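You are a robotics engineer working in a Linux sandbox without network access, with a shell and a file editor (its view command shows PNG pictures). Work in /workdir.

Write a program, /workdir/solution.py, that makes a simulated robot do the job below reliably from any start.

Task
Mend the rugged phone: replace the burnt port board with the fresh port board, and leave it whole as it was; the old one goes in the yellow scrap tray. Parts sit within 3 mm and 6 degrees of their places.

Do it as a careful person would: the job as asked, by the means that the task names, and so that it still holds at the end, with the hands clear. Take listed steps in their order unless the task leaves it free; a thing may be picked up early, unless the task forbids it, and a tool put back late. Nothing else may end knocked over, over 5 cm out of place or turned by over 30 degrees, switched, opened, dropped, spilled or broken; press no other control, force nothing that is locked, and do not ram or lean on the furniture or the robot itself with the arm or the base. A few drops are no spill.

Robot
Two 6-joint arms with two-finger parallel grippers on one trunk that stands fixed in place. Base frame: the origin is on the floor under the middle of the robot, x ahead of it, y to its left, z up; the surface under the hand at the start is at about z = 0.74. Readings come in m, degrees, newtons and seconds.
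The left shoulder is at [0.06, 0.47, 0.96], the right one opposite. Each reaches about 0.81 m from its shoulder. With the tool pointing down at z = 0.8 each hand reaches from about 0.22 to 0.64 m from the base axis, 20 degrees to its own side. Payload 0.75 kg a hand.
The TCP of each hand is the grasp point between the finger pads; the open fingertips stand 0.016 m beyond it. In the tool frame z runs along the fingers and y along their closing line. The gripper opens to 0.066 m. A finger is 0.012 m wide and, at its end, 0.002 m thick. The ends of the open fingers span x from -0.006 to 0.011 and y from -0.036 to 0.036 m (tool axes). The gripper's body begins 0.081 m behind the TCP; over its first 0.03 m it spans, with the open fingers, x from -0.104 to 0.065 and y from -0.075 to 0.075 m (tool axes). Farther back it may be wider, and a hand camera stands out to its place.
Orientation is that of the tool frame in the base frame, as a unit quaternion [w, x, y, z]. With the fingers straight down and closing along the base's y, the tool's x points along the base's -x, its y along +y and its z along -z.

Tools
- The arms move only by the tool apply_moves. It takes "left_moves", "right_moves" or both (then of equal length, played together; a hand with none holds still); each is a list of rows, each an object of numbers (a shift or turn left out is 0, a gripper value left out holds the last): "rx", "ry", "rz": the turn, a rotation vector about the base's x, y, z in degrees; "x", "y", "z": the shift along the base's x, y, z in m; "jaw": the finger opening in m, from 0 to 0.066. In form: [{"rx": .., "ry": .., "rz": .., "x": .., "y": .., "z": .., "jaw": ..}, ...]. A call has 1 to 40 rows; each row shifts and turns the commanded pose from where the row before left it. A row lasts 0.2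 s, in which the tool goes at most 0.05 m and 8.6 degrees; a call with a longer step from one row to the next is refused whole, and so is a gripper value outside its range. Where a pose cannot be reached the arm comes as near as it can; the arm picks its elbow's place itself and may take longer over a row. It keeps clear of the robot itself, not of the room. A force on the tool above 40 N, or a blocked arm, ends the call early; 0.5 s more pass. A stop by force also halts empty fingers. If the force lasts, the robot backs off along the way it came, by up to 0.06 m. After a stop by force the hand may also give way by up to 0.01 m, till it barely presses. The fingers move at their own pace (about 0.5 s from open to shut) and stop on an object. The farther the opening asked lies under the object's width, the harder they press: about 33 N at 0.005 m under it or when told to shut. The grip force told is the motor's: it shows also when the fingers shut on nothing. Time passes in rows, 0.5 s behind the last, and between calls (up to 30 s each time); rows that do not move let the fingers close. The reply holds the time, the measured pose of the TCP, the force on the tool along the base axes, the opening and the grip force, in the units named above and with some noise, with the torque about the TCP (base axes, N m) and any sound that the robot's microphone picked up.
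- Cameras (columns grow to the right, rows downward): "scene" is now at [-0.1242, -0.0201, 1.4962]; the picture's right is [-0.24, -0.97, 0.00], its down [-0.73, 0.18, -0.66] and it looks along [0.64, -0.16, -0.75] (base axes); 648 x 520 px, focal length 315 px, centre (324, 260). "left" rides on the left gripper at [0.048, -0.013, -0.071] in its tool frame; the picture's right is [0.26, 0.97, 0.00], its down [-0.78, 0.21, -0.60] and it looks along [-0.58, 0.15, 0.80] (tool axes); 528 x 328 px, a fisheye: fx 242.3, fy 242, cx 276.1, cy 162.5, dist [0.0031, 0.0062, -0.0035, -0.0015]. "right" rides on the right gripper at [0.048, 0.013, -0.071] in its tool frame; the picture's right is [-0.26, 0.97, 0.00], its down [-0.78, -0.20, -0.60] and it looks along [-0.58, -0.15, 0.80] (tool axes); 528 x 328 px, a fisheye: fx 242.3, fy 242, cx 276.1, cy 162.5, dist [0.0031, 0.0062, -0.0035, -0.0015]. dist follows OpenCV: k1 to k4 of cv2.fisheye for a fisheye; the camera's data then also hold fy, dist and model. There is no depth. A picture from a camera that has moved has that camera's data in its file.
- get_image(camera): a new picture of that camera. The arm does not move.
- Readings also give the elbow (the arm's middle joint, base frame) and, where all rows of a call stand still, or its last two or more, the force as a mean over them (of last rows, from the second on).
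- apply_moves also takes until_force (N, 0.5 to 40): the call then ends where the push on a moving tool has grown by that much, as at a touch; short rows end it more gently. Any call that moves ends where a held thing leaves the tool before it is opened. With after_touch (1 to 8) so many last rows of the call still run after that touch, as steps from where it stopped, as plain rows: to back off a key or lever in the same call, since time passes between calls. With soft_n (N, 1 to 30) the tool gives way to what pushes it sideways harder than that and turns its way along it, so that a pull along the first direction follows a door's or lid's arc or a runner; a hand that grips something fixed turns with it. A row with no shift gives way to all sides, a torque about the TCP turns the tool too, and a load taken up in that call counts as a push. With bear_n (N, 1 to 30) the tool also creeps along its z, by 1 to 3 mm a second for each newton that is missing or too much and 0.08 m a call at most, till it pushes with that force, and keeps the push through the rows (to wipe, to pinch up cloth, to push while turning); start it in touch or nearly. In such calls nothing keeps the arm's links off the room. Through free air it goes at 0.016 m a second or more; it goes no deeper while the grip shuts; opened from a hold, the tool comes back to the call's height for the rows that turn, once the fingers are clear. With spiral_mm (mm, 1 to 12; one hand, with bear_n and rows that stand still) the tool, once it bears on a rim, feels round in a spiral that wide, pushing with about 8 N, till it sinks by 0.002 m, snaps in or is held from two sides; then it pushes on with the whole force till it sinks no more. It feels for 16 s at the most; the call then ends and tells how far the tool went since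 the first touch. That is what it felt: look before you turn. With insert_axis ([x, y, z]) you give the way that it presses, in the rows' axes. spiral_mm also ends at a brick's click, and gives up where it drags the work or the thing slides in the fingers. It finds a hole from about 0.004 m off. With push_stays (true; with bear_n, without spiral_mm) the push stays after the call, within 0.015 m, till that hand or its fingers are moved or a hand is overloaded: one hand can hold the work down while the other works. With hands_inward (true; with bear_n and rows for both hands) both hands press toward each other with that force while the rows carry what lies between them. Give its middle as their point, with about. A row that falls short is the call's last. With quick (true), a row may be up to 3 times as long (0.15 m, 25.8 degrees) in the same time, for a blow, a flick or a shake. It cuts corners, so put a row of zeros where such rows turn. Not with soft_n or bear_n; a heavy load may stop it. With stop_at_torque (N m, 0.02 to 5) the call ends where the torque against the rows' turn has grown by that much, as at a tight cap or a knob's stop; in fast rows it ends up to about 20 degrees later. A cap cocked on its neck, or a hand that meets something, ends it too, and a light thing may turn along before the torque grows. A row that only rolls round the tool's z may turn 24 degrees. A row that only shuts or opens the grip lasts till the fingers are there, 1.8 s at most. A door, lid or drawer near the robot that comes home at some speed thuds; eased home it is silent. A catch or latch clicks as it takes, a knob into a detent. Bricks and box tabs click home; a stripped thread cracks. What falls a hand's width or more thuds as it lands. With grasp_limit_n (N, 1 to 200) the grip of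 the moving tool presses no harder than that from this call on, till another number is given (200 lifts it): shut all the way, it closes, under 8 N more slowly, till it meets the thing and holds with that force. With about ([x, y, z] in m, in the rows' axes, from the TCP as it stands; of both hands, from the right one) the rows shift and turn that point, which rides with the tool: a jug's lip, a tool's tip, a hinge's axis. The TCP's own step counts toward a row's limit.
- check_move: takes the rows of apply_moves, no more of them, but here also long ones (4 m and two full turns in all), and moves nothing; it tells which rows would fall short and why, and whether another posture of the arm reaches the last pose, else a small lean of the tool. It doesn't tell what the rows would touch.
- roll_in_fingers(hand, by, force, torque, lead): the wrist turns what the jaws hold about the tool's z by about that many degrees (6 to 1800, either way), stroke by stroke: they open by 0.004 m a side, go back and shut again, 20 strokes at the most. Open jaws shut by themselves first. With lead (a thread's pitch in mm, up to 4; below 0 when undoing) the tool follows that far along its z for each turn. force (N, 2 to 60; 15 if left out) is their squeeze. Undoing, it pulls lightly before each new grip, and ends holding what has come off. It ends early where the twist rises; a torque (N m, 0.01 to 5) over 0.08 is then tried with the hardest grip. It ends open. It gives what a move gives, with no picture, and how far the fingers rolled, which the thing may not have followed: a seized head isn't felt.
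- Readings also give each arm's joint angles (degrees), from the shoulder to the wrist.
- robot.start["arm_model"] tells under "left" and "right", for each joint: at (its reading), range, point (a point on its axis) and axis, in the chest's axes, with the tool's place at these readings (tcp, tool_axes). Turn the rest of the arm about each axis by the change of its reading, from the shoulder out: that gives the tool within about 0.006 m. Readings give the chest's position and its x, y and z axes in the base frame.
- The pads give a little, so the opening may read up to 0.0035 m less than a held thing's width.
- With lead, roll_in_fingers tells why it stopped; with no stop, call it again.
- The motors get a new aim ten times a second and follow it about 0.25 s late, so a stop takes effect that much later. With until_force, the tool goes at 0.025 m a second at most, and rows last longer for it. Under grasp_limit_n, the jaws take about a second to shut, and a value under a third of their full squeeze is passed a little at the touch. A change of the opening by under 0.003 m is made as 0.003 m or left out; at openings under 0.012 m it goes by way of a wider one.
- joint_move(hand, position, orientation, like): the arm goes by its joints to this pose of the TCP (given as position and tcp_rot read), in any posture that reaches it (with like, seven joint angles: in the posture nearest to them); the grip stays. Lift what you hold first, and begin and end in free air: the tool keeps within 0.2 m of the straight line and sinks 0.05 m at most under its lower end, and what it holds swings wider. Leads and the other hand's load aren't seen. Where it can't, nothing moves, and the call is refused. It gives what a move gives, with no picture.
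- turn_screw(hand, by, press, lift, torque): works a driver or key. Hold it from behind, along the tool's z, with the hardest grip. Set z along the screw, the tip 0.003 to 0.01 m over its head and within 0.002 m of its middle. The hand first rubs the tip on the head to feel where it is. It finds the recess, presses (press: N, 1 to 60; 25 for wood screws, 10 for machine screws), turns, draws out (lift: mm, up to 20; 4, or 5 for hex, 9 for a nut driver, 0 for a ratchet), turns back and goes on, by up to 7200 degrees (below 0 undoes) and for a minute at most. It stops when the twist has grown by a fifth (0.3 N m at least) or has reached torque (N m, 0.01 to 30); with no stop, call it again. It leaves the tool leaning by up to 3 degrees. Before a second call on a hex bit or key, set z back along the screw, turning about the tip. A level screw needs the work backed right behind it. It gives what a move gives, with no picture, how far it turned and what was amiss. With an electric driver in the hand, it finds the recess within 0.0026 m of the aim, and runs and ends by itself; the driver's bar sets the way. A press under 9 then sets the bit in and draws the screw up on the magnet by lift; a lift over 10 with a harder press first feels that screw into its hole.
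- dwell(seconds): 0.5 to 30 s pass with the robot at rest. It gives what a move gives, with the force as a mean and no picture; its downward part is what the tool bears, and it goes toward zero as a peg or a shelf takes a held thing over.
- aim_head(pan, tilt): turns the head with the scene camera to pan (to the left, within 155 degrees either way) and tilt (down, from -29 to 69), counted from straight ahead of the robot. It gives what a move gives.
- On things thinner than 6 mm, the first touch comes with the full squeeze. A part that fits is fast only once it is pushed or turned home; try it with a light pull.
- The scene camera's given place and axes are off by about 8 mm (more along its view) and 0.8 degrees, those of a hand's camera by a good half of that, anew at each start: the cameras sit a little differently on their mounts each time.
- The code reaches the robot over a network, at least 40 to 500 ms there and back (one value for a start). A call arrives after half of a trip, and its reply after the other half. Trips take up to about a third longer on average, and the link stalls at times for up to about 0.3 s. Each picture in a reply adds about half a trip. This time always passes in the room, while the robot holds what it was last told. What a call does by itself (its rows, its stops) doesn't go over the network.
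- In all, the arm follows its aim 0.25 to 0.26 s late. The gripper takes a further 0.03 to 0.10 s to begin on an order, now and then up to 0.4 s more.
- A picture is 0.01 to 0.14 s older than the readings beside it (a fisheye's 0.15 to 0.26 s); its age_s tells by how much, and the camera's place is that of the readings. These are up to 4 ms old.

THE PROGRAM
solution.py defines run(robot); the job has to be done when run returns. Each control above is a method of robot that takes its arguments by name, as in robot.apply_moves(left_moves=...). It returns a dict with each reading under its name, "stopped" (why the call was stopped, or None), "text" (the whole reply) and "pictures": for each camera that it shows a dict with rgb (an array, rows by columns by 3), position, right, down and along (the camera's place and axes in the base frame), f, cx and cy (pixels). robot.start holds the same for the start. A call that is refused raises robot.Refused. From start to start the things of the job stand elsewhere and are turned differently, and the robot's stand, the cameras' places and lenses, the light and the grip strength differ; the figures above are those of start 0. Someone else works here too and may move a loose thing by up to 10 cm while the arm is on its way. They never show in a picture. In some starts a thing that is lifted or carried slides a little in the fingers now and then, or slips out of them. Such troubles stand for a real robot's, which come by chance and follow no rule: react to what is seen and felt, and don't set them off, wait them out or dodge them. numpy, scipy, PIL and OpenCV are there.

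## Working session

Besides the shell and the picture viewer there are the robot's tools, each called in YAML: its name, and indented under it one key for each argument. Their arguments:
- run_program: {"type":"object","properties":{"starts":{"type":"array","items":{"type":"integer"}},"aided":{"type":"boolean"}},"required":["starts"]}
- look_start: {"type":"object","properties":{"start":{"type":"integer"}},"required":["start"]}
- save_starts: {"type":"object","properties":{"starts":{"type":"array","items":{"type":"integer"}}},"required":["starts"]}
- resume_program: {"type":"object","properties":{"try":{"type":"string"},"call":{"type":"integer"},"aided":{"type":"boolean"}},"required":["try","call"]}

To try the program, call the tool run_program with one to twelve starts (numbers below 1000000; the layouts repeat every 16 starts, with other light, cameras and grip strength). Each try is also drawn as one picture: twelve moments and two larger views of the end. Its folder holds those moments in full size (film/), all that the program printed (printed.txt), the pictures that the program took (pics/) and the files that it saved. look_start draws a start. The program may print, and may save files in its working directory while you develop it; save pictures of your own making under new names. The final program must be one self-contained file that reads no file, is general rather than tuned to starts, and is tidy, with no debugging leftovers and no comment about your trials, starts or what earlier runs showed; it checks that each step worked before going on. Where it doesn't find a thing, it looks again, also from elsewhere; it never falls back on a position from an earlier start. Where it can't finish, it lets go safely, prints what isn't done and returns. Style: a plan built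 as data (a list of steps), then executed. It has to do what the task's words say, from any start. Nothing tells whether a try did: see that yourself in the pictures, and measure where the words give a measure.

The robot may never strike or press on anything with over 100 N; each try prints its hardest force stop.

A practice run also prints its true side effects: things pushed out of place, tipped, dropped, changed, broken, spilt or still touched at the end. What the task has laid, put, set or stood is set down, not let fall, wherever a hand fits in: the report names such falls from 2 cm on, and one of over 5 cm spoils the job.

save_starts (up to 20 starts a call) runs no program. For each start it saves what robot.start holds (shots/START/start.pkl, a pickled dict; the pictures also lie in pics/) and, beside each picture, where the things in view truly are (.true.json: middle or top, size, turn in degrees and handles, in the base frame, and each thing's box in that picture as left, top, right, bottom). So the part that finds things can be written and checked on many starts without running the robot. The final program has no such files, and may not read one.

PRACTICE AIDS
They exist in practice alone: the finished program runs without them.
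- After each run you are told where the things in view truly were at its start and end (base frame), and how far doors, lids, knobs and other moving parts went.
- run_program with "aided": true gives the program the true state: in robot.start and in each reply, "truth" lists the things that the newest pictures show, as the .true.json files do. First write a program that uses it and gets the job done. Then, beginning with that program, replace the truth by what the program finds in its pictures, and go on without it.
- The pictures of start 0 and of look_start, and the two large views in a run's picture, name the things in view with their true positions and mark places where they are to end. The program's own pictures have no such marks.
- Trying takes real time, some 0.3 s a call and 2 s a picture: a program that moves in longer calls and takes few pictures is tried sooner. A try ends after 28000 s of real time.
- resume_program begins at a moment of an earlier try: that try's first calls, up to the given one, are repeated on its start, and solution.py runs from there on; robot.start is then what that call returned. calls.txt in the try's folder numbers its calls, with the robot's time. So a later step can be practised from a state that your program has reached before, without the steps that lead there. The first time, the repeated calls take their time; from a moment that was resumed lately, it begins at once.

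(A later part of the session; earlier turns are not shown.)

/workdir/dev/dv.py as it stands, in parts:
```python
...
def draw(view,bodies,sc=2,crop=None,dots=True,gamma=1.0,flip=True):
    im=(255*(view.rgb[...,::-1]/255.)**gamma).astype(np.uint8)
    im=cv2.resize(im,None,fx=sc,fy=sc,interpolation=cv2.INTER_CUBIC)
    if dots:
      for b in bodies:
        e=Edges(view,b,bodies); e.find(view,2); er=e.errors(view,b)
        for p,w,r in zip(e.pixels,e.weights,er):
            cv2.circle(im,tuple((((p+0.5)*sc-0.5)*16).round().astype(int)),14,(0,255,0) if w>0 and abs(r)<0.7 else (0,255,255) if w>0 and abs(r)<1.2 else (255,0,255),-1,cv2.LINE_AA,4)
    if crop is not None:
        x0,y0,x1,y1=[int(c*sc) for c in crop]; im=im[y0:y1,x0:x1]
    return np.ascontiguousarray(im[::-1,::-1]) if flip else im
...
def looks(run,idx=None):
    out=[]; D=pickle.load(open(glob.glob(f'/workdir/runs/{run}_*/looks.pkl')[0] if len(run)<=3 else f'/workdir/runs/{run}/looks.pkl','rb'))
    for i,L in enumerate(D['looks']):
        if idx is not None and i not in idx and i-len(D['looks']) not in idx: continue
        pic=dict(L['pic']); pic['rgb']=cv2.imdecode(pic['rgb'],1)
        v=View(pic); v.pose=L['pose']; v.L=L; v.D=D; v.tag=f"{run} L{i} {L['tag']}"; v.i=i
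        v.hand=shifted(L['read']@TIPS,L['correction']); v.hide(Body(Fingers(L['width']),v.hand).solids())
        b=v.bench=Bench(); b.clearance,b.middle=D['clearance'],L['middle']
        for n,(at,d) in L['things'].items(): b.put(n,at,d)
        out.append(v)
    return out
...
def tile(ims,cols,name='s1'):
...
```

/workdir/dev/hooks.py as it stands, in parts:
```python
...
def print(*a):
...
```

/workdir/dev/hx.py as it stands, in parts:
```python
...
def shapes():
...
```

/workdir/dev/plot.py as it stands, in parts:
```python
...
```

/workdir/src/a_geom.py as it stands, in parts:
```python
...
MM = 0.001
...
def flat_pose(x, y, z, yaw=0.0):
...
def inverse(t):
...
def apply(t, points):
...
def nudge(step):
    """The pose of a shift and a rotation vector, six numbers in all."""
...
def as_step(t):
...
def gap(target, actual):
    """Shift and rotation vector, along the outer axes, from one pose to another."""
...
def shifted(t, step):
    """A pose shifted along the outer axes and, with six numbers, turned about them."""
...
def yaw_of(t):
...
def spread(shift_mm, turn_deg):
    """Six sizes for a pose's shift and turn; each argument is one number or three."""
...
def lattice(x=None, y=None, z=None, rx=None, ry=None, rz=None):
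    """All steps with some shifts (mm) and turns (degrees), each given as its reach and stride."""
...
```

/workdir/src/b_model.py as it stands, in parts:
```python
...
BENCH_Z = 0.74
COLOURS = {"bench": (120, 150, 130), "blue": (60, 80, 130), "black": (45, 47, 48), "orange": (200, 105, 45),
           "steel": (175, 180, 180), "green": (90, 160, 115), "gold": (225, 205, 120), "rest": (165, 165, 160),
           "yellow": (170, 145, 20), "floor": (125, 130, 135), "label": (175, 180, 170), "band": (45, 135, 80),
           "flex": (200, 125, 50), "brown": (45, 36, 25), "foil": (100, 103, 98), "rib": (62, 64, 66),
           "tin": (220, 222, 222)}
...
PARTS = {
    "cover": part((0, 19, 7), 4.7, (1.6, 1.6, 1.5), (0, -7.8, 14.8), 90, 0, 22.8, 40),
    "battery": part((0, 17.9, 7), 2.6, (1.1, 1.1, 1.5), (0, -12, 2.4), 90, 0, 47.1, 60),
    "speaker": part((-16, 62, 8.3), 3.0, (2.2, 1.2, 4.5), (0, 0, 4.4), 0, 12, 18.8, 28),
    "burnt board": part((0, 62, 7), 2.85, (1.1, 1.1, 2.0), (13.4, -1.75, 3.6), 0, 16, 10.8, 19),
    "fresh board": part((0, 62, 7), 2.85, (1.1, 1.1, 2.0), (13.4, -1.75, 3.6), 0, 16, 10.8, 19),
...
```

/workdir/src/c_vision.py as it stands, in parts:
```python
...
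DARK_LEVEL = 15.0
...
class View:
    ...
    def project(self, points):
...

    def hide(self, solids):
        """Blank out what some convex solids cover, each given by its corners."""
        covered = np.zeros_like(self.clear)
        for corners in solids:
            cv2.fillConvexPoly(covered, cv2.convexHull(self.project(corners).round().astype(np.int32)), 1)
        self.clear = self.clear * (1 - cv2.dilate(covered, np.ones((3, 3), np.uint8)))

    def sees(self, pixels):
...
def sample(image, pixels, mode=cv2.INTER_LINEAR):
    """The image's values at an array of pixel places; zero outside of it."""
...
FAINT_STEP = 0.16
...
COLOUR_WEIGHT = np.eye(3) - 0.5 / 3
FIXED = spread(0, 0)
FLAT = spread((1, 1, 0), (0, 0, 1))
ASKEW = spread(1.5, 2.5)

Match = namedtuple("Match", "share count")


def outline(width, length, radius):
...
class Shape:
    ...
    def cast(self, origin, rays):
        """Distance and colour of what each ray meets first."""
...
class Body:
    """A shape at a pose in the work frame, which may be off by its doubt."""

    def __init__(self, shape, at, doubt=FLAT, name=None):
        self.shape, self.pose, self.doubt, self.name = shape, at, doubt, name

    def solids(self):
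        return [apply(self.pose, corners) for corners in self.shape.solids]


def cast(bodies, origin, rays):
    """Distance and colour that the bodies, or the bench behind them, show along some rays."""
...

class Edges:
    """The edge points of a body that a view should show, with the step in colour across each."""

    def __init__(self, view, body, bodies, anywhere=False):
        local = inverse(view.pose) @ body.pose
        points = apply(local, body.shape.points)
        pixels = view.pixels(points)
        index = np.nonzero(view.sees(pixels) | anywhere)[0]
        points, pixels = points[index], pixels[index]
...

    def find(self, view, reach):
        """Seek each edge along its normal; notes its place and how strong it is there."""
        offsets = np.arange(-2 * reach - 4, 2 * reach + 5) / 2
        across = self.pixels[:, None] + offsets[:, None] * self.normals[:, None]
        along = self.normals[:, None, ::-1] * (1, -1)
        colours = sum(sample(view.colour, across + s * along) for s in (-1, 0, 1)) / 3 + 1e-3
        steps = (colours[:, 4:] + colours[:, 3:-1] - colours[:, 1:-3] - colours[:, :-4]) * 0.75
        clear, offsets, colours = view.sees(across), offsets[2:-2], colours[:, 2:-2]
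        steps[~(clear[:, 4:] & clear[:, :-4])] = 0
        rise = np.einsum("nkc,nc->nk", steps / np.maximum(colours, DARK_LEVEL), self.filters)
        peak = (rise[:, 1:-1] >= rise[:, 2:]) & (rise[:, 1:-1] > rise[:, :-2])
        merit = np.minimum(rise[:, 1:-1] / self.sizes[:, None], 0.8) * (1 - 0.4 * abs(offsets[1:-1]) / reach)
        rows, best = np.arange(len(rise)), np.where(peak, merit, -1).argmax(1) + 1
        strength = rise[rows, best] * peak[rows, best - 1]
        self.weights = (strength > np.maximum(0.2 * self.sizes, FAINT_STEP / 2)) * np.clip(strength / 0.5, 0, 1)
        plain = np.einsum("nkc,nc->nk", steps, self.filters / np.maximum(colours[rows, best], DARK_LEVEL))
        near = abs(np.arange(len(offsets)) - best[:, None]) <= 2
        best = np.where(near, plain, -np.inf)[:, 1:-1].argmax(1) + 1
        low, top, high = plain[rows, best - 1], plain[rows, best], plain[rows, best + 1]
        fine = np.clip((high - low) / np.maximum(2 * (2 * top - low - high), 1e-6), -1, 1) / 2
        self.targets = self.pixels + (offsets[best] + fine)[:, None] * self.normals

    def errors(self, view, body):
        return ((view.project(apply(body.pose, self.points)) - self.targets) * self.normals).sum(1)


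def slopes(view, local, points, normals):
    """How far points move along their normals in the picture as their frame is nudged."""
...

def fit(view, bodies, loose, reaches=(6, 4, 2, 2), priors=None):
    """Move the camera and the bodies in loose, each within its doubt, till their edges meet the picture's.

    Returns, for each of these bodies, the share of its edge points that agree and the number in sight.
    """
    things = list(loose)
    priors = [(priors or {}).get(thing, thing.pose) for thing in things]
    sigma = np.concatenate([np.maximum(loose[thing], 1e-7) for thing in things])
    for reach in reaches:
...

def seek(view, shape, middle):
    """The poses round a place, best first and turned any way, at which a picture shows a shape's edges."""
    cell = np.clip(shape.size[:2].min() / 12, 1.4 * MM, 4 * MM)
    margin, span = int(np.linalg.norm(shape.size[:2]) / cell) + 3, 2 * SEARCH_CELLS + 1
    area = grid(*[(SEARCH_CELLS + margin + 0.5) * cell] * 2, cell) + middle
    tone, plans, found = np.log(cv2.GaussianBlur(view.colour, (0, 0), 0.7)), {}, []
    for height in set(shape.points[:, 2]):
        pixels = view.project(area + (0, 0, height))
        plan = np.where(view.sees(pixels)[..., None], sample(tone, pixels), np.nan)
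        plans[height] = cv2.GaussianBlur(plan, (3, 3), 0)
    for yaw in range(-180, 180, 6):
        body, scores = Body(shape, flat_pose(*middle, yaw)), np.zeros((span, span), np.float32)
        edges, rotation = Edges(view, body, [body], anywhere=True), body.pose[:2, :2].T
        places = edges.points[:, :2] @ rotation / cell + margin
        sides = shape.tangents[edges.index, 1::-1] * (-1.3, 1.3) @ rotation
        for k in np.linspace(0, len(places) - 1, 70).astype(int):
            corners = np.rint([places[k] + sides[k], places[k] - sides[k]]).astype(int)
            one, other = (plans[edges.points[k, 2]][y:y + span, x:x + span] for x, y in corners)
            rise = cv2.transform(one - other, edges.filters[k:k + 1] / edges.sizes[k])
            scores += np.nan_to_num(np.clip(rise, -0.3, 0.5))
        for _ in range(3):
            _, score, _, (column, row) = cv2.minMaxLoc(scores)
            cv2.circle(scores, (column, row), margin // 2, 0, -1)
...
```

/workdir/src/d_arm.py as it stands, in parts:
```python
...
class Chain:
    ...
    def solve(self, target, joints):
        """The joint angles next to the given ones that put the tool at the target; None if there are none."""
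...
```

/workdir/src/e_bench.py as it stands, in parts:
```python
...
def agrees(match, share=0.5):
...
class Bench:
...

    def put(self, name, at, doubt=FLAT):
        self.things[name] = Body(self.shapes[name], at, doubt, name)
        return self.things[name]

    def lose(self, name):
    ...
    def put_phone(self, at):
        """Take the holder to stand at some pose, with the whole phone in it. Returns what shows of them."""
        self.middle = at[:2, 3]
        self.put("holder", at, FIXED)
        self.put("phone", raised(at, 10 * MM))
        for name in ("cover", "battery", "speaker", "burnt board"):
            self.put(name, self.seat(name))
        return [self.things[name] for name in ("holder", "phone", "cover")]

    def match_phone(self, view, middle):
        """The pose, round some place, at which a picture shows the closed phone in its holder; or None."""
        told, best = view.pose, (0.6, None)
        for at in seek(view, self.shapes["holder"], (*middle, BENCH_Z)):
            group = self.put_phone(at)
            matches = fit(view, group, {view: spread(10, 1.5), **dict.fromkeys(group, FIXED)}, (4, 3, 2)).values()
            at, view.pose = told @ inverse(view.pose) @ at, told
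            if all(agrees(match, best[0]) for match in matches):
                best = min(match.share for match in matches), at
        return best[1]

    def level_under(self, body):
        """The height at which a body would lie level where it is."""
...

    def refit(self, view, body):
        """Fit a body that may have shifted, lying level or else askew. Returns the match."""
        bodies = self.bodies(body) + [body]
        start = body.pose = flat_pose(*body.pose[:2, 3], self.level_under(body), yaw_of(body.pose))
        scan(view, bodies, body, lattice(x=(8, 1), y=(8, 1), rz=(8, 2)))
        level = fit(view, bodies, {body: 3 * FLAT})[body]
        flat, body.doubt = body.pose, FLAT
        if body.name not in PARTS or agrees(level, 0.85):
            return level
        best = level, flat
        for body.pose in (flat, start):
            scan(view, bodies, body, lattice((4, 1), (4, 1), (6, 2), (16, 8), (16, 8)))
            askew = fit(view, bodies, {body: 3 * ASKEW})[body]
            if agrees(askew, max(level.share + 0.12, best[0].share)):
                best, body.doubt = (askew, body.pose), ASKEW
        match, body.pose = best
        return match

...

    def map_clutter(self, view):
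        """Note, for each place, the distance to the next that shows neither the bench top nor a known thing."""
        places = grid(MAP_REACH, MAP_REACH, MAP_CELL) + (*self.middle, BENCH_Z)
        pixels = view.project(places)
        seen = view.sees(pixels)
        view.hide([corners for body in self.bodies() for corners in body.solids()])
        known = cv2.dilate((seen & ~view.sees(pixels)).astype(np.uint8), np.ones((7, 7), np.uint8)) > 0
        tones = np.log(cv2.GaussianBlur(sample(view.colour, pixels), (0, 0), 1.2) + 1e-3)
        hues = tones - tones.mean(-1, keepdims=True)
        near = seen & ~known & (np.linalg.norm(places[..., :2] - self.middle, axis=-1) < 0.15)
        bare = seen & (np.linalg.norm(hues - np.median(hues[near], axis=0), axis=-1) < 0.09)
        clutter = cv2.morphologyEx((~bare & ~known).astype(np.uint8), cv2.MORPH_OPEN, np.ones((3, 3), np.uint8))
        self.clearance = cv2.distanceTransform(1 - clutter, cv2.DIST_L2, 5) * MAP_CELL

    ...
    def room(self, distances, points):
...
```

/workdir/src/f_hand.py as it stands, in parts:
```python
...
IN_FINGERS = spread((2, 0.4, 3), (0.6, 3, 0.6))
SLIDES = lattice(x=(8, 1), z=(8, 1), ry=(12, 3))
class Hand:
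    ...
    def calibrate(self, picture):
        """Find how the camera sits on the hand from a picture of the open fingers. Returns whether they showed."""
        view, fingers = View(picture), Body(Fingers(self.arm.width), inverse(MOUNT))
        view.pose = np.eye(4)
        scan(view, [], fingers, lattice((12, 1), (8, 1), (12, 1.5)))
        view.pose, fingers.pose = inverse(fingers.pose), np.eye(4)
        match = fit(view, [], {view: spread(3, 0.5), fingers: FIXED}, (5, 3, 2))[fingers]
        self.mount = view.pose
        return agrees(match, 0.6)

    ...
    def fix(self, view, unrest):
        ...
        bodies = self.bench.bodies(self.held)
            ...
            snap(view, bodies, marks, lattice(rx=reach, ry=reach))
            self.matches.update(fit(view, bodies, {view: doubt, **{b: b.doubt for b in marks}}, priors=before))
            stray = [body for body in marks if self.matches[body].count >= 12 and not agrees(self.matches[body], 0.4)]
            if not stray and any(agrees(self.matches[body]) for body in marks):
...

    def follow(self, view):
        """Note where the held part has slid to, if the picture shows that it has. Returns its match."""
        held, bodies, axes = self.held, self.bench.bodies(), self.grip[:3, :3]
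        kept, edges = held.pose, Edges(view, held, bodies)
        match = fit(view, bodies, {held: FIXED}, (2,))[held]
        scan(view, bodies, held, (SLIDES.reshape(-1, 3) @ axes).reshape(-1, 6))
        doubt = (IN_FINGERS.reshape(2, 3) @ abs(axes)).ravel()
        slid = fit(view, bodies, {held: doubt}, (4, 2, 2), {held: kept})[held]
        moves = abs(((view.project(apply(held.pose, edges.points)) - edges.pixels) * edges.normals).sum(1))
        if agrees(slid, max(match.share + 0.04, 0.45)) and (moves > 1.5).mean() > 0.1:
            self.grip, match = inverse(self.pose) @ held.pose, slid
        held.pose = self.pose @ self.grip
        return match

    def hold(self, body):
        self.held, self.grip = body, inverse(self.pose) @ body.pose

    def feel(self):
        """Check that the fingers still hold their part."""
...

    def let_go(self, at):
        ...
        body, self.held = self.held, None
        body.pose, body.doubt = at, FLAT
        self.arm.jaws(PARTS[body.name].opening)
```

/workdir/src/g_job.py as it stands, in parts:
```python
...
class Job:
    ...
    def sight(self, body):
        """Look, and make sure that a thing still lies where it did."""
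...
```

View /workdir/pics/s1.png

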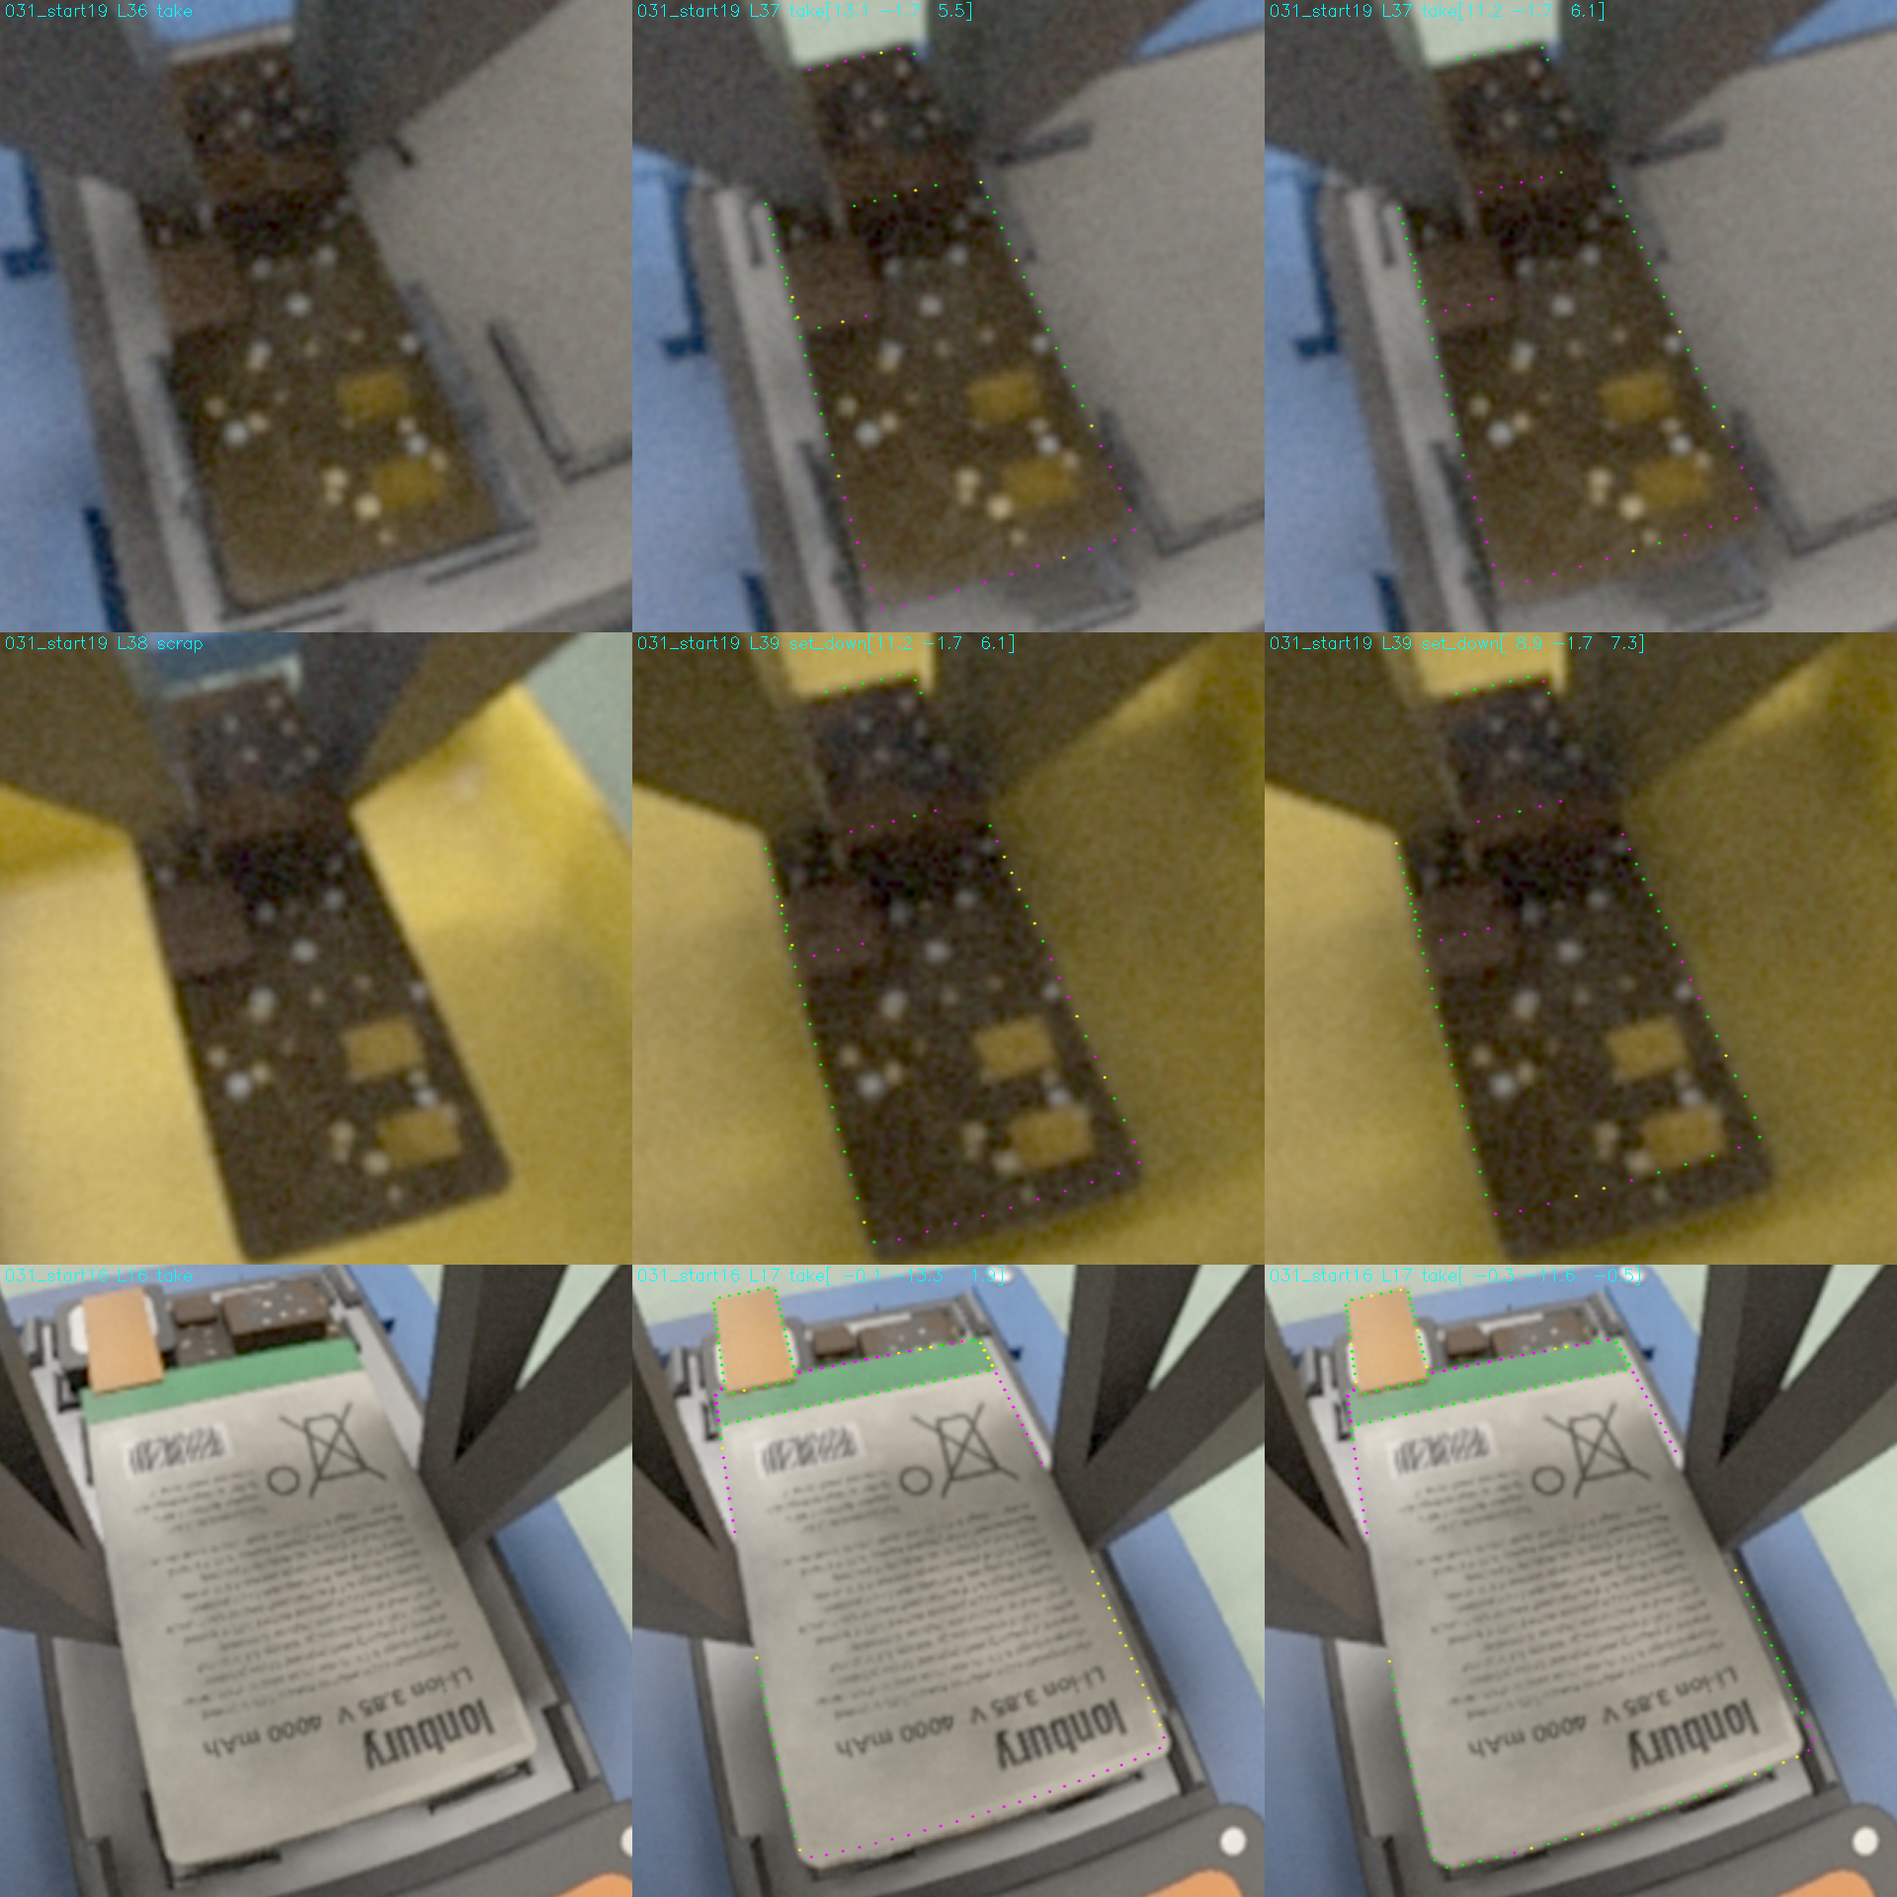

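```bash
cd /workdir && cp -r src old/src4 && python3 - <<'EOF'
s=open('src/c_vision.py').read()
s=s.replace('''Match = namedtuple("Match", "share count")
''','''Match = namedtuple("Match", "share count")
Marks = namedtuple("Marks", "points normals steps tangents", defaults=[None])
''')
s=s.replace('''    """A shape at a pose in the work frame, which may be off by its doubt."""

    def __init__(self, shape, at, doubt=FLAT, name=None):
        self.shape, self.pose, self.doubt, self.name = shape, at, doubt, name
''','''    """A shape at a pose in the work frame. While it is held, it is known by the marks on its face."""

    def __init__(self, shape, at, name=None):
        self.shape, self.pose, self.name, self.marks = shape, at, name, None
''')
i=s.index('class Edges:'); j=s.index('    def find(self, view, reach)')
s=s[:i]+'''def shape_marks(view, body, bodies, anywhere=False):
    """The points on a body's edges that a view should show, with the step in colour across each."""
    local = inverse(view.pose) @ body.pose
    index = np.nonzero(view.sees(view.pixels(apply(local, body.shape.points))) | anywhere)[0]
    points, tangents = body.shape.points[index], body.shape.tangents[index]
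    seen = apply(local, points)
    pixels = view.pixels(seen)
    along = view.pixels(apply(local, points + tangents * 0.1 * MM)) - pixels
    normals = along[:, ::-1] * (1, -1) / (np.linalg.norm(along, axis=1, keepdims=True) + 1e-12)
    rays = view.rays(np.vstack([pixels, pixels + normals, pixels - normals]))
    depth, colour = cast(bodies, view.pose[:3, 3], rays @ view.pose[:3, :3].T)
    if isinstance(body.shape, Fingers):
        colour[2 * len(index):] = COLOURS["black"]
    tones = np.log(colour + DARK_LEVEL).reshape(3, -1, 3)
    steps = (tones[1] - tones[2]) @ COLOUR_WEIGHT
    keep = depth[:len(index)] > np.linalg.norm(seen, axis=1) - 0.3 * MM
    keep &= np.linalg.norm(steps, axis=1) > FAINT_STEP
    return Marks(points[keep], normals[keep], steps[keep], tangents[keep])


def face_marks(view, body):
    """The sharpest edges that a picture shows within a body's outline, as points on that body."""
    def on_body(pixels):
        local = inverse(body.pose) @ view.pose
        rays = view.rays(pixels) @ local[:3, :3].T
        return local[:3, 3] + rays * body.shape.cast(local[:3, 3], rays)[0][:, None]

    inside = view.clear * view.cover(body.solids())
    inside[inside > 0] = np.isfinite(on_body(np.argwhere(inside)[:, ::-1])[:, 2])
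    tone = np.log(cv2.GaussianBlur(view.colour, (0, 0), 1.0))
    dx, dy = ((cv2.Sobel(tone.mean(2), -1, *order) * 1000).astype(np.int16) for order in ((1, 0), (0, 1)))
    v, u = np.nonzero(cv2.Canny(dx, dy, 250, 400, L2gradient=True) * cv2.erode(inside, np.ones((9, 9), np.uint8)))
    pixels, normals = np.c_[u, v], np.c_[dx[v, u], dy[v, u]] / np.hypot(dx[v, u], dy[v, u])[:, None]
    steps = (sample(tone, pixels + 1.5 * normals) - sample(tone, pixels - 1.5 * normals)) @ COLOUR_WEIGHT
    best = np.argsort(-np.linalg.norm(steps, axis=1))[:600:2]
    edges = Edges(view, body, Marks(on_body(pixels[best]), normals[best], steps[best]))
    edges.find(2)
    keep = (edges.weights > 0) & (abs(edges.errors()) < 1)
    return Marks(on_body(edges.targets[keep]), edges.normals[keep], steps[best][keep])


def edges_of(view, body, bodies):
    return Edges(view, body, body.marks or shape_marks(view, body, bodies))


class Edges:
    """The marks of a body in a view."""

    def __init__(self, view, body, marks):
        self.view, self.body, self.points, self.normals = view, body, marks.points, marks.normals
        self.pixels = view.project(apply(body.pose, self.points))
        self.sizes = np.linalg.norm(marks.steps, axis=1)
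        self.filters = (marks.steps / self.sizes[:, None]) @ COLOUR_WEIGHT

'''+s[j:]
s=s.replace('''    def find(self, view, reach):
        """Seek each edge along its normal; notes its place and how strong it is there."""
        offsets = np.arange(''','''    def find(self, reach):
        """Seek each edge along its normal; notes its place and how strong it is there."""
        view, offsets = self.view, np.arange(''')
s=s.replace('''    def errors(self, view, body):
        return ((view.project(apply(body.pose, self.points)) - self.targets) * self.normals).sum(1)
''','''    def errors(self):
        return ((self.view.project(apply(self.body.pose, self.points)) - self.targets) * self.normals).sum(1)

    def scores(self, steps, blur, by_camera=False):
        """How well the picture shows the edges after each of some steps of the body, or turns of the camera."""
        view, local, scores = self.view, inverse(self.view.pose) @ self.body.pose, []
        tone, across = np.log(cv2.GaussianBlur(view.colour, (0, 0), blur)), self.normals * blur * 1.3
        for chunk in np.array_split(steps, len(steps) // 1000 + 1):
            turns = Rotation.from_rotvec(chunk[:, 3:]).as_matrix()
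            pixels = view.pixels(apply(local, self.points) @ turns if by_camera else
                                 apply(local, self.points @ turns.transpose(0, 2, 1) + chunk[:, None, :3]))
            rise = np.einsum("knc,nc->kn", sample(tone, pixels + across) - sample(tone, pixels - across), self.filters)
            clear = view.sees(pixels + 1.5 * across) & view.sees(pixels - 1.5 * across)
            scores.append((np.clip(rise / self.sizes, -0.3, 0.6) * clear).sum(1))
        return np.concatenate(scores)
''')
i=s.index('def fit(view'); j=s.index('def seek(')
s=s[:i]+'''def fit(views, bodies, loose, reaches=(6, 4, 2, 2), priors=None):
    """Move the cameras and the bodies in loose, each within its doubt, till their edges meet the pictures'.

    Returns, for each of these bodies, the share of its edge points that agree and the number in sight.
    """
    things, fitted = list(loose), [thing for thing in loose if thing not in views]
    priors = [(priors or {}).get(thing, thing.pose) for thing in things]
    sigma = np.concatenate([np.maximum(loose[thing], 1e-7) for thing in things])
    for reach in reaches:
        edges = [edges_of(view, body, bodies) for view in views for body in fitted]
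        for e in edges:
            e.find(max(reach, 2 * e.body.shape.blur))
        for width in (reach, reach / 2, max(reach / 3, 0.8), max(reach / 4, 0.6)):
            matrix = np.diag(sigma ** -2)
            vector = np.concatenate([as_step(inverse(p) @ t.pose) for p, t in zip(priors, things)]) / sigma ** 2
            for e in edges:
                errors, local = e.errors(), inverse(e.view.pose) @ e.body.pose
                rows = np.zeros((len(errors), len(sigma)))
                for k, thing in enumerate(things):
                    if thing is e.body:
                        rows[:, 6 * k:6 * k + 6] = slopes(e.view, local, e.points, e.normals)
                    elif thing is e.view:
                        rows[:, 6 * k:6 * k + 6] = -slopes(e.view, np.eye(4), apply(local, e.points), e.normals)
                weights = e.weights / (e.body.shape.blur ** 2 + (errors / width) ** 2) ** 2
                matrix += rows.T @ (rows * weights[:, None])
                vector += rows.T @ (errors * weights)
            for thing, step in zip(things, -np.linalg.solve(matrix, vector).reshape(-1, 6)):
                thing.pose = thing.pose @ nudge(step)
    agree = {body: np.concatenate([(abs(e.errors()) < 1.2 * body.shape.blur) & (e.weights > 0)
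                                   for e in edges if e.body is body]) for body in fitted}
    return {body: Match(a.sum() / max(len(a), 1), len(a)) for body, a in agree.items()}


def best_step(steps, scores):
    """The step with the highest score; of steps that are nearly as good, the shortest."""
    lengths = ((steps / np.maximum(abs(steps).max(0), 1e-9)) ** 2).sum(1)
    return nudge(steps[(scores - 0.02 * lengths * (abs(scores).max() + 1)).argmax()])


def snap(view, bodies, marks, steps):
    """Turn the camera by that of some steps after which the edges of the bodies in marks show best."""
    scores = sum(edges_of(view, body, bodies).scores(steps, 2.0, by_camera=True) for body in marks)
    view.pose = view.pose @ best_step(steps, scores)


def scan(views, bodies, body, steps):
    """Move a body by that of some steps, in its own frame, after which its edges show best."""
    scores = sum(edges_of(view, body, bodies).scores(steps, 1.5) for view in views)
    body.pose = body.pose @ best_step(steps, scores)


'''+s[j:]
s=s.replace('''        edges, rotation = Edges(view, body, [body], anywhere=True), body.pose[:2, :2].T
''','''        marks, rotation = shape_marks(view, body, [body], anywhere=True), body.pose[:2, :2].T
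        edges = Edges(view, body, marks)
''').replace("shape.tangents[edges.index, 1::-1]","marks.tangents[:, 1::-1]")
s=s.replace('''    def hide(self, solids):
        """Blank out what some convex solids cover, each given by its corners."""
        covered = np.zeros_like(self.clear)
        for corners in solids:
            cv2.fillConvexPoly(covered, cv2.convexHull(self.project(corners).round().astype(np.int32)), 1)
        self.clear = self.clear * (1 - cv2.dilate(covered, np.ones((3, 3), np.uint8)))
''','''    def cover(self, solids):
        """A mask of what some convex solids cover, each given by its corners."""
        covered = np.zeros_like(self.clear)
        for corners in solids:
            cv2.fillConvexPoly(covered, cv2.convexHull(self.project(corners).round().astype(np.int32)), 1)
        return cv2.dilate(covered, np.ones((3, 3), np.uint8))

    def hide(self, solids):
        self.clear = self.clear * (1 - self.cover(solids))
''')
open('src/c_vision.py','w').write(s)

s=open('src/e_bench.py').read()
s=s.replace('''    def put(self, name, at, doubt=FLAT):
        self.things[name] = Body(self.shapes[name], at, doubt, name)
        return self.things[name]
''','''    def put(self, name, at):
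        self.things[name] = Body(self.shapes[name], at, name)
''').replace('self.put("holder", at, FIXED)','self.put("holder", at)')
s=s.replace("matches = fit(view, group,","matches = fit([view], group,")
i=s.index('    def refit'); j=s.index('    def map_clutter')
s=s[:i]+'''    def levelled(self, body):
        return flat_pose(*body.pose[:2, 3], self.level_under(body), yaw_of(body.pose))

    def refit(self, views, body):
        """Fit a body that may have shifted in its plane. Returns the match."""
        bodies = self.bodies(body) + [body]
        scan(views, bodies, body, lattice(x=(8, 1), y=(8, 1), rz=(8, 2)))
        return fit(views, bodies, {body: 3 * FLAT})[body]

    def refit_askew(self, views, body):
        """Fit a part that may lie level or askew, which takes pictures from two sides. Returns the match."""
        bodies, start, body.pose = self.bodies(body) + [body], body.pose, self.levelled(body)
        level, flat = self.refit(views, body), body.pose
        fits = [(fit(views, bodies, {body: ASKEW})[body], body.pose)]
        for body.pose in [] if agrees(fits[0][0], 0.85) else [flat, start]:
            scan(views, bodies, body, lattice((4, 1), (4, 1), (6, 1.5), (16, 8), (16, 8)))
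            fits.append((fit(views, bodies, {body: ASKEW})[body], body.pose))
        match, body.pose = max(fits, key=lambda entry: entry[0].share)
        if match.share < level.share or (abs(gap(body.pose, flat)) < spread(0.9, 4))[2:5].all():
            match, body.pose = level, flat
        return match

    def locate(self, view, name, middle):
        """Seek a thing in a picture, round some place, taking it to lie level. Returns the match, or None."""
        body, eye, found = Body(self.shapes[name], flat_pose(*middle, BENCH_Z), name), view.pose[:3, 3], []
        level = self.level_under(body)
        for body.pose in seek(view, body.shape, (*middle, level)):
            rise = (self.level_under(body) - level) / (eye[2] - level)
            body.pose = shifted(body.pose, (eye - body.pose[:3, 3]) * rise)
            if self.clearance is None or self.room(self.clearance, body.pose[:3, 3]) > 0:
                body.pose = self.levelled(body)
                match = self.refit([view], body)
                if agrees(match, 0.45 if name in PARTS else 0.7):
                    found.append((match.share * match.count ** 0.5, match, body.pose))
        if not found:
            return None
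        _, match, at = max(found, key=lambda entry: entry[0])
        self.put(name, at)
        return match

'''+s[j:]
open('src/e_bench.py','w').write(s)
s=open('src/c_vision.py').read()
s=s.replace("ASKEW = spread(1.5, 2.5)","ASKEW = spread(4, 7)")
open('src/c_vision.py','w').write(s)

s=open('src/f_hand.py').read()
s=s.replace("scan(view, [], fingers,","scan([view], [], fingers,").replace("fit(view, [], {view","fit([view], [], {view")
s=s.replace('''            self.matches.update(fit(view, bodies, {view: doubt, **{b: b.doubt for b in marks}}, priors=before))
''','''            loose = {body: FIXED if body.name == "holder" else FLAT for body in marks}
            self.matches.update(fit([view], bodies, {view: doubt, **loose}, priors=before))
''')
i=s.index('    def follow'); j=s.index('    def feel')
s=s[:i]+'''    def follow(self, view):
        """Note where the held part has slid to, if the picture shows that it has. Returns its match."""
        held, axes = self.held, self.grip[:3, :3]
        kept, edges = held.pose, edges_of(view, held, [])
        scan([view], [], held, (SLIDES.reshape(-1, 3) @ axes).reshape(-1, 6))
        doubt = (IN_FINGERS.reshape(2, 3) @ abs(axes)).ravel()
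        match = fit([view], [], {held: doubt}, (3, 2, 2), {held: kept})[held]
        moves = abs(((view.project(apply(held.pose, edges.points)) - edges.pixels) * edges.normals).sum(1))
        if agrees(match, 0.35) and (moves > 0.6).mean() > 0.1:
            self.grip = inverse(self.pose) @ held.pose
        held.pose = self.pose @ self.grip
        return match

    def hold(self, body, view):
        self.held, self.grip, body.marks = body, inverse(self.pose) @ body.pose, face_marks(view, body)

'''+s[j:]
s=s.replace("body.pose, body.doubt = at, FLAT","body.pose, body.marks = at, None")
open('src/f_hand.py','w').write(s)
s=open('dev/dv.py').read()
s=s.replace("e=Edges(view,b,bodies); e.find(view,2); er=e.errors(view,b)","e=edges_of(view,b,bodies); e.find(2); er=e.errors()").replace("b.put(n,at,d)","b.put(n,at)")
open('dev/dv.py','w').write(s)
EOF
cat > /tmp/a.py <<'EOF'
exec(open('dev/dv.py').read())
class H(Hand):
    def __init__(s): pass
    pose=None
ims=[]
for r in eval(sys.argv[1]):
    V=looks(r); print('##',r)
    for u,v in zip(V,V[1:]):
        name=v.L['held']
        if not name: continue
        if not u.L['held']:
            h=H(); h.pose=u.hand; body=u.bench.things[name]; t0=time.time(); h.hold(body,u); g0=h.grip; print(f'\n{name[:7]:7} n={len(body.marks.points)}',end=': ')
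            if len(ims)<10:
                P=u.project(apply(body.pose,body.shape.points)); P=P[u.sees(P)]; c=(P.max(0)+P.min(0))/2; hh=max((P.max(0)-P.min(0)).max()/2+10,50); crop=(max(c[0]-hh,0),max(c[1]-hh,0),c[0]+hh,c[1]+hh)
                ims.append(draw(u,[body],sc=200/hh,crop=crop,gamma=0.6))
        h.pose=v.hand; body.pose=h.pose@h.grip; g=h.grip; m=h.follow(v)
        d=as_step(h.grip@inverse(g0))/spread(1,1)
        print(f'L{v.i} {m.share:.2f}',f'<{d[0]:.1f},{d[1]:.1f},{d[2]:.1f},{d[3]:.1f},{d[4]:.1f},{d[5]:.1f}>' if g is not h.grip else '',end=' ')
    print()
tile(ims,5,sys.argv[2])
EOF
(python3 /tmp/a.py "['031_start19','031_start16','031_start17']" s1 > /tmp/o1 2>&1 & python3 /tmp/a.py "['031_start20','031_start22','030_start21']" s2 > /tmp/o2 2>&1; wait; cat /tmp/o1 /tmp/o2)
```

```text
## 031_start19

cover   n=286: L7 0.97 <0.2,0.2,-0.2,-0.2,0.5,1.4> L8 0.93  L9 0.94  L10 0.94  
battery n=293: L17 1.00  L18 1.00  L19 1.00  L20 1.00  
speaker n=50: L27 0.82  L28 0.70  L29 0.40 <-2.2,0.2,-0.9,0.1,0.4,0.0> L30 0.68 <-1.2,0.2,1.0,0.2,1.0,-0.0> 
burnt b n=267: L37 0.88  L38 0.85  L39 0.85  L40 0.83  
fresh b n=238: L48 0.89  L49 0.92  L50 0.89  L51 0.87  
speaker n=36: L58 0.56 <7.6,0.1,4.2,0.0,-2.3,-0.0> L59 0.53 <2.0,0.3,-2.1,0.1,-2.6,-0.0> L60 0.61  L61 0.75  
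battery n=298: L68 1.00  L69 1.00  L70 1.00  L71 1.00  
cover   n=283: L78 0.99  L79 0.84 <2.7,0.1,-3.3,-0.0,0.9,-0.1> L80 0.81 <2.4,0.2,-3.0,-0.1,0.9,-0.3> L81 0.83 <2.7,0.2,-3.4,-0.2,1.0,-0.4> 
## 031_start16

cover   n=293: L7 1.00 <0.1,0.1,0.3,-0.2,-0.3,1.3> L8 1.00  L9 1.00  L10 1.00  
battery n=294: L17 1.00  L18 1.00  L19 0.99  L20 0.99  
speaker n=47: L27 1.00  L28 1.00  L29 1.00  L30 1.00  
burnt b n=272: L37 0.98  L38 0.94  L39 0.91  L40 0.93  
fresh b n=262: L48 0.94  L49 0.80  L50 0.79  L51 0.81  
speaker n=47: L58 1.00  L59 1.00  L60 1.00  L61 1.00  
battery n=291: L68 1.00  L69 1.00  L70 1.00  L71 1.00  
cover   n=292: L78 1.00  L79 1.00  L80 1.00  L81 1.00  
## 031_start17

cover   n=296: L7 0.99 <-0.1,0.0,0.3,-0.2,-0.3,1.4> L8 0.97 <-0.8,-0.1,0.9,0.0,-0.1,1.6> L9 0.99  L10 0.93  
battery n=294: L17 1.00  L18 1.00  L19 1.00  L20 1.00  
speaker n=49: L27 0.96  L28 0.88  L29 0.90  L30 0.96  
burnt b n=279: L37 0.86  L38 0.90  L39 0.84  L40 0.83 <0.1,0.0,-0.1,-0.0,0.0,0.4> 
fresh b n=262: L48 0.92  L49 0.88  L50 0.89  L51 0.88  
speaker n=57: L58 0.88  L59 0.91  L60 0.88  L61 0.89  
battery n=300: L68 1.00  L69 1.00  L70 1.00  L71 1.00  
cover   n=295: L78 1.00  L79 0.91  L80 0.96 <0.3,0.0,-0.4,-0.1,0.1,-0.1> L81 0.94  
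## 031_start20

cover   n=283: L7 0.99 <-0.1,0.2,0.1,-0.1,-0.0,1.9> L8 0.91 <-1.5,-0.4,2.2,-0.1,-0.7,1.8> L9 0.90  L10 0.90  
battery n=288: L17 1.00  L18 1.00  L19 1.00  L20 1.00  
speaker n=52: L27 0.94  L28 0.85  L29 0.96  L30 0.96  
burnt b n=280: L37 0.94  L38 0.88  L39 0.91  L40 0.89  
fresh b n=274: L48 0.92  L49 0.90  L50 0.89  L51 0.91  
speaker n=71: L58 0.85  L59 0.77  L60 0.82  
## 031_start22

cover   n=292: L7 1.00 <0.2,0.1,0.0,-0.3,0.0,1.3> L8 0.98  L9 0.97  L10 0.99  
battery n=298: L17 1.00  L18 1.00  L19 1.00  L20 1.00  
speaker n=65: L27 0.92  L28 0.34  L29 0.71  L30 0.75  
burnt b n=281: L37 0.91  L38 0.89  L39 0.90  L40 0.89  
fresh b n=264: L48 0.92  L49 0.89  L50 0.88  L51 0.84 <0.1,0.0,-0.3,-0.2,0.0,-0.4> 
speaker n=60: L58 0.48 <-3.1,-0.1,2.2,-0.2,3.5,0.0> L59 0.93 <-0.8,-0.2,1.6,-0.1,-0.0,0.2> L60 0.92  L61 0.93  
speaker n=52: L68 0.92  L69 0.92  L70 0.98  
speaker n=53: L77 0.92  L78 0.91  L79 0.96  L80 0.96  
speaker n=88: L87 0.74  L88 0.65  L89 0.69  L90 0.67  
battery n=296: L97 1.00  L98 1.00  L99 1.00  L100 1.00  L101 1.00  
cover   n=288: L108 1.00  L109 1.00  L110 1.00  L111 0.99  
## 030_start21

cover   n=278: L7 0.99 <0.0,0.1,0.0,-0.0,0.1,1.2> L8 0.97 <0.2,0.2,1.7,0.3,2.6,0.2> L9 0.95  L10 0.97  
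battery n=293: L17 1.00  L18 1.00  L19 1.00  L20 1.00  
speaker n=56: L27 0.88  L28 0.32  L29 0.82  L30 0.91  
burnt b n=278: L37 0.96  L38 0.94  L39 0.95  L40 0.92 <-0.1,-0.0,0.2,0.1,-0.3,0.4> 
fresh b n=245: L48 0.96  L49 0.84  L50 0.85  L51 0.88  L52 0.85  
speaker n=54: L59 0.89  L60 0.89  L61 0.91  L62 0.91  
battery n=294: L69 1.00  L70 1.00  L71 1.00  L72 1.00  
cover   n=292: L79 1.00  L80 0.98  L81 0.98  L82 0.99  
```

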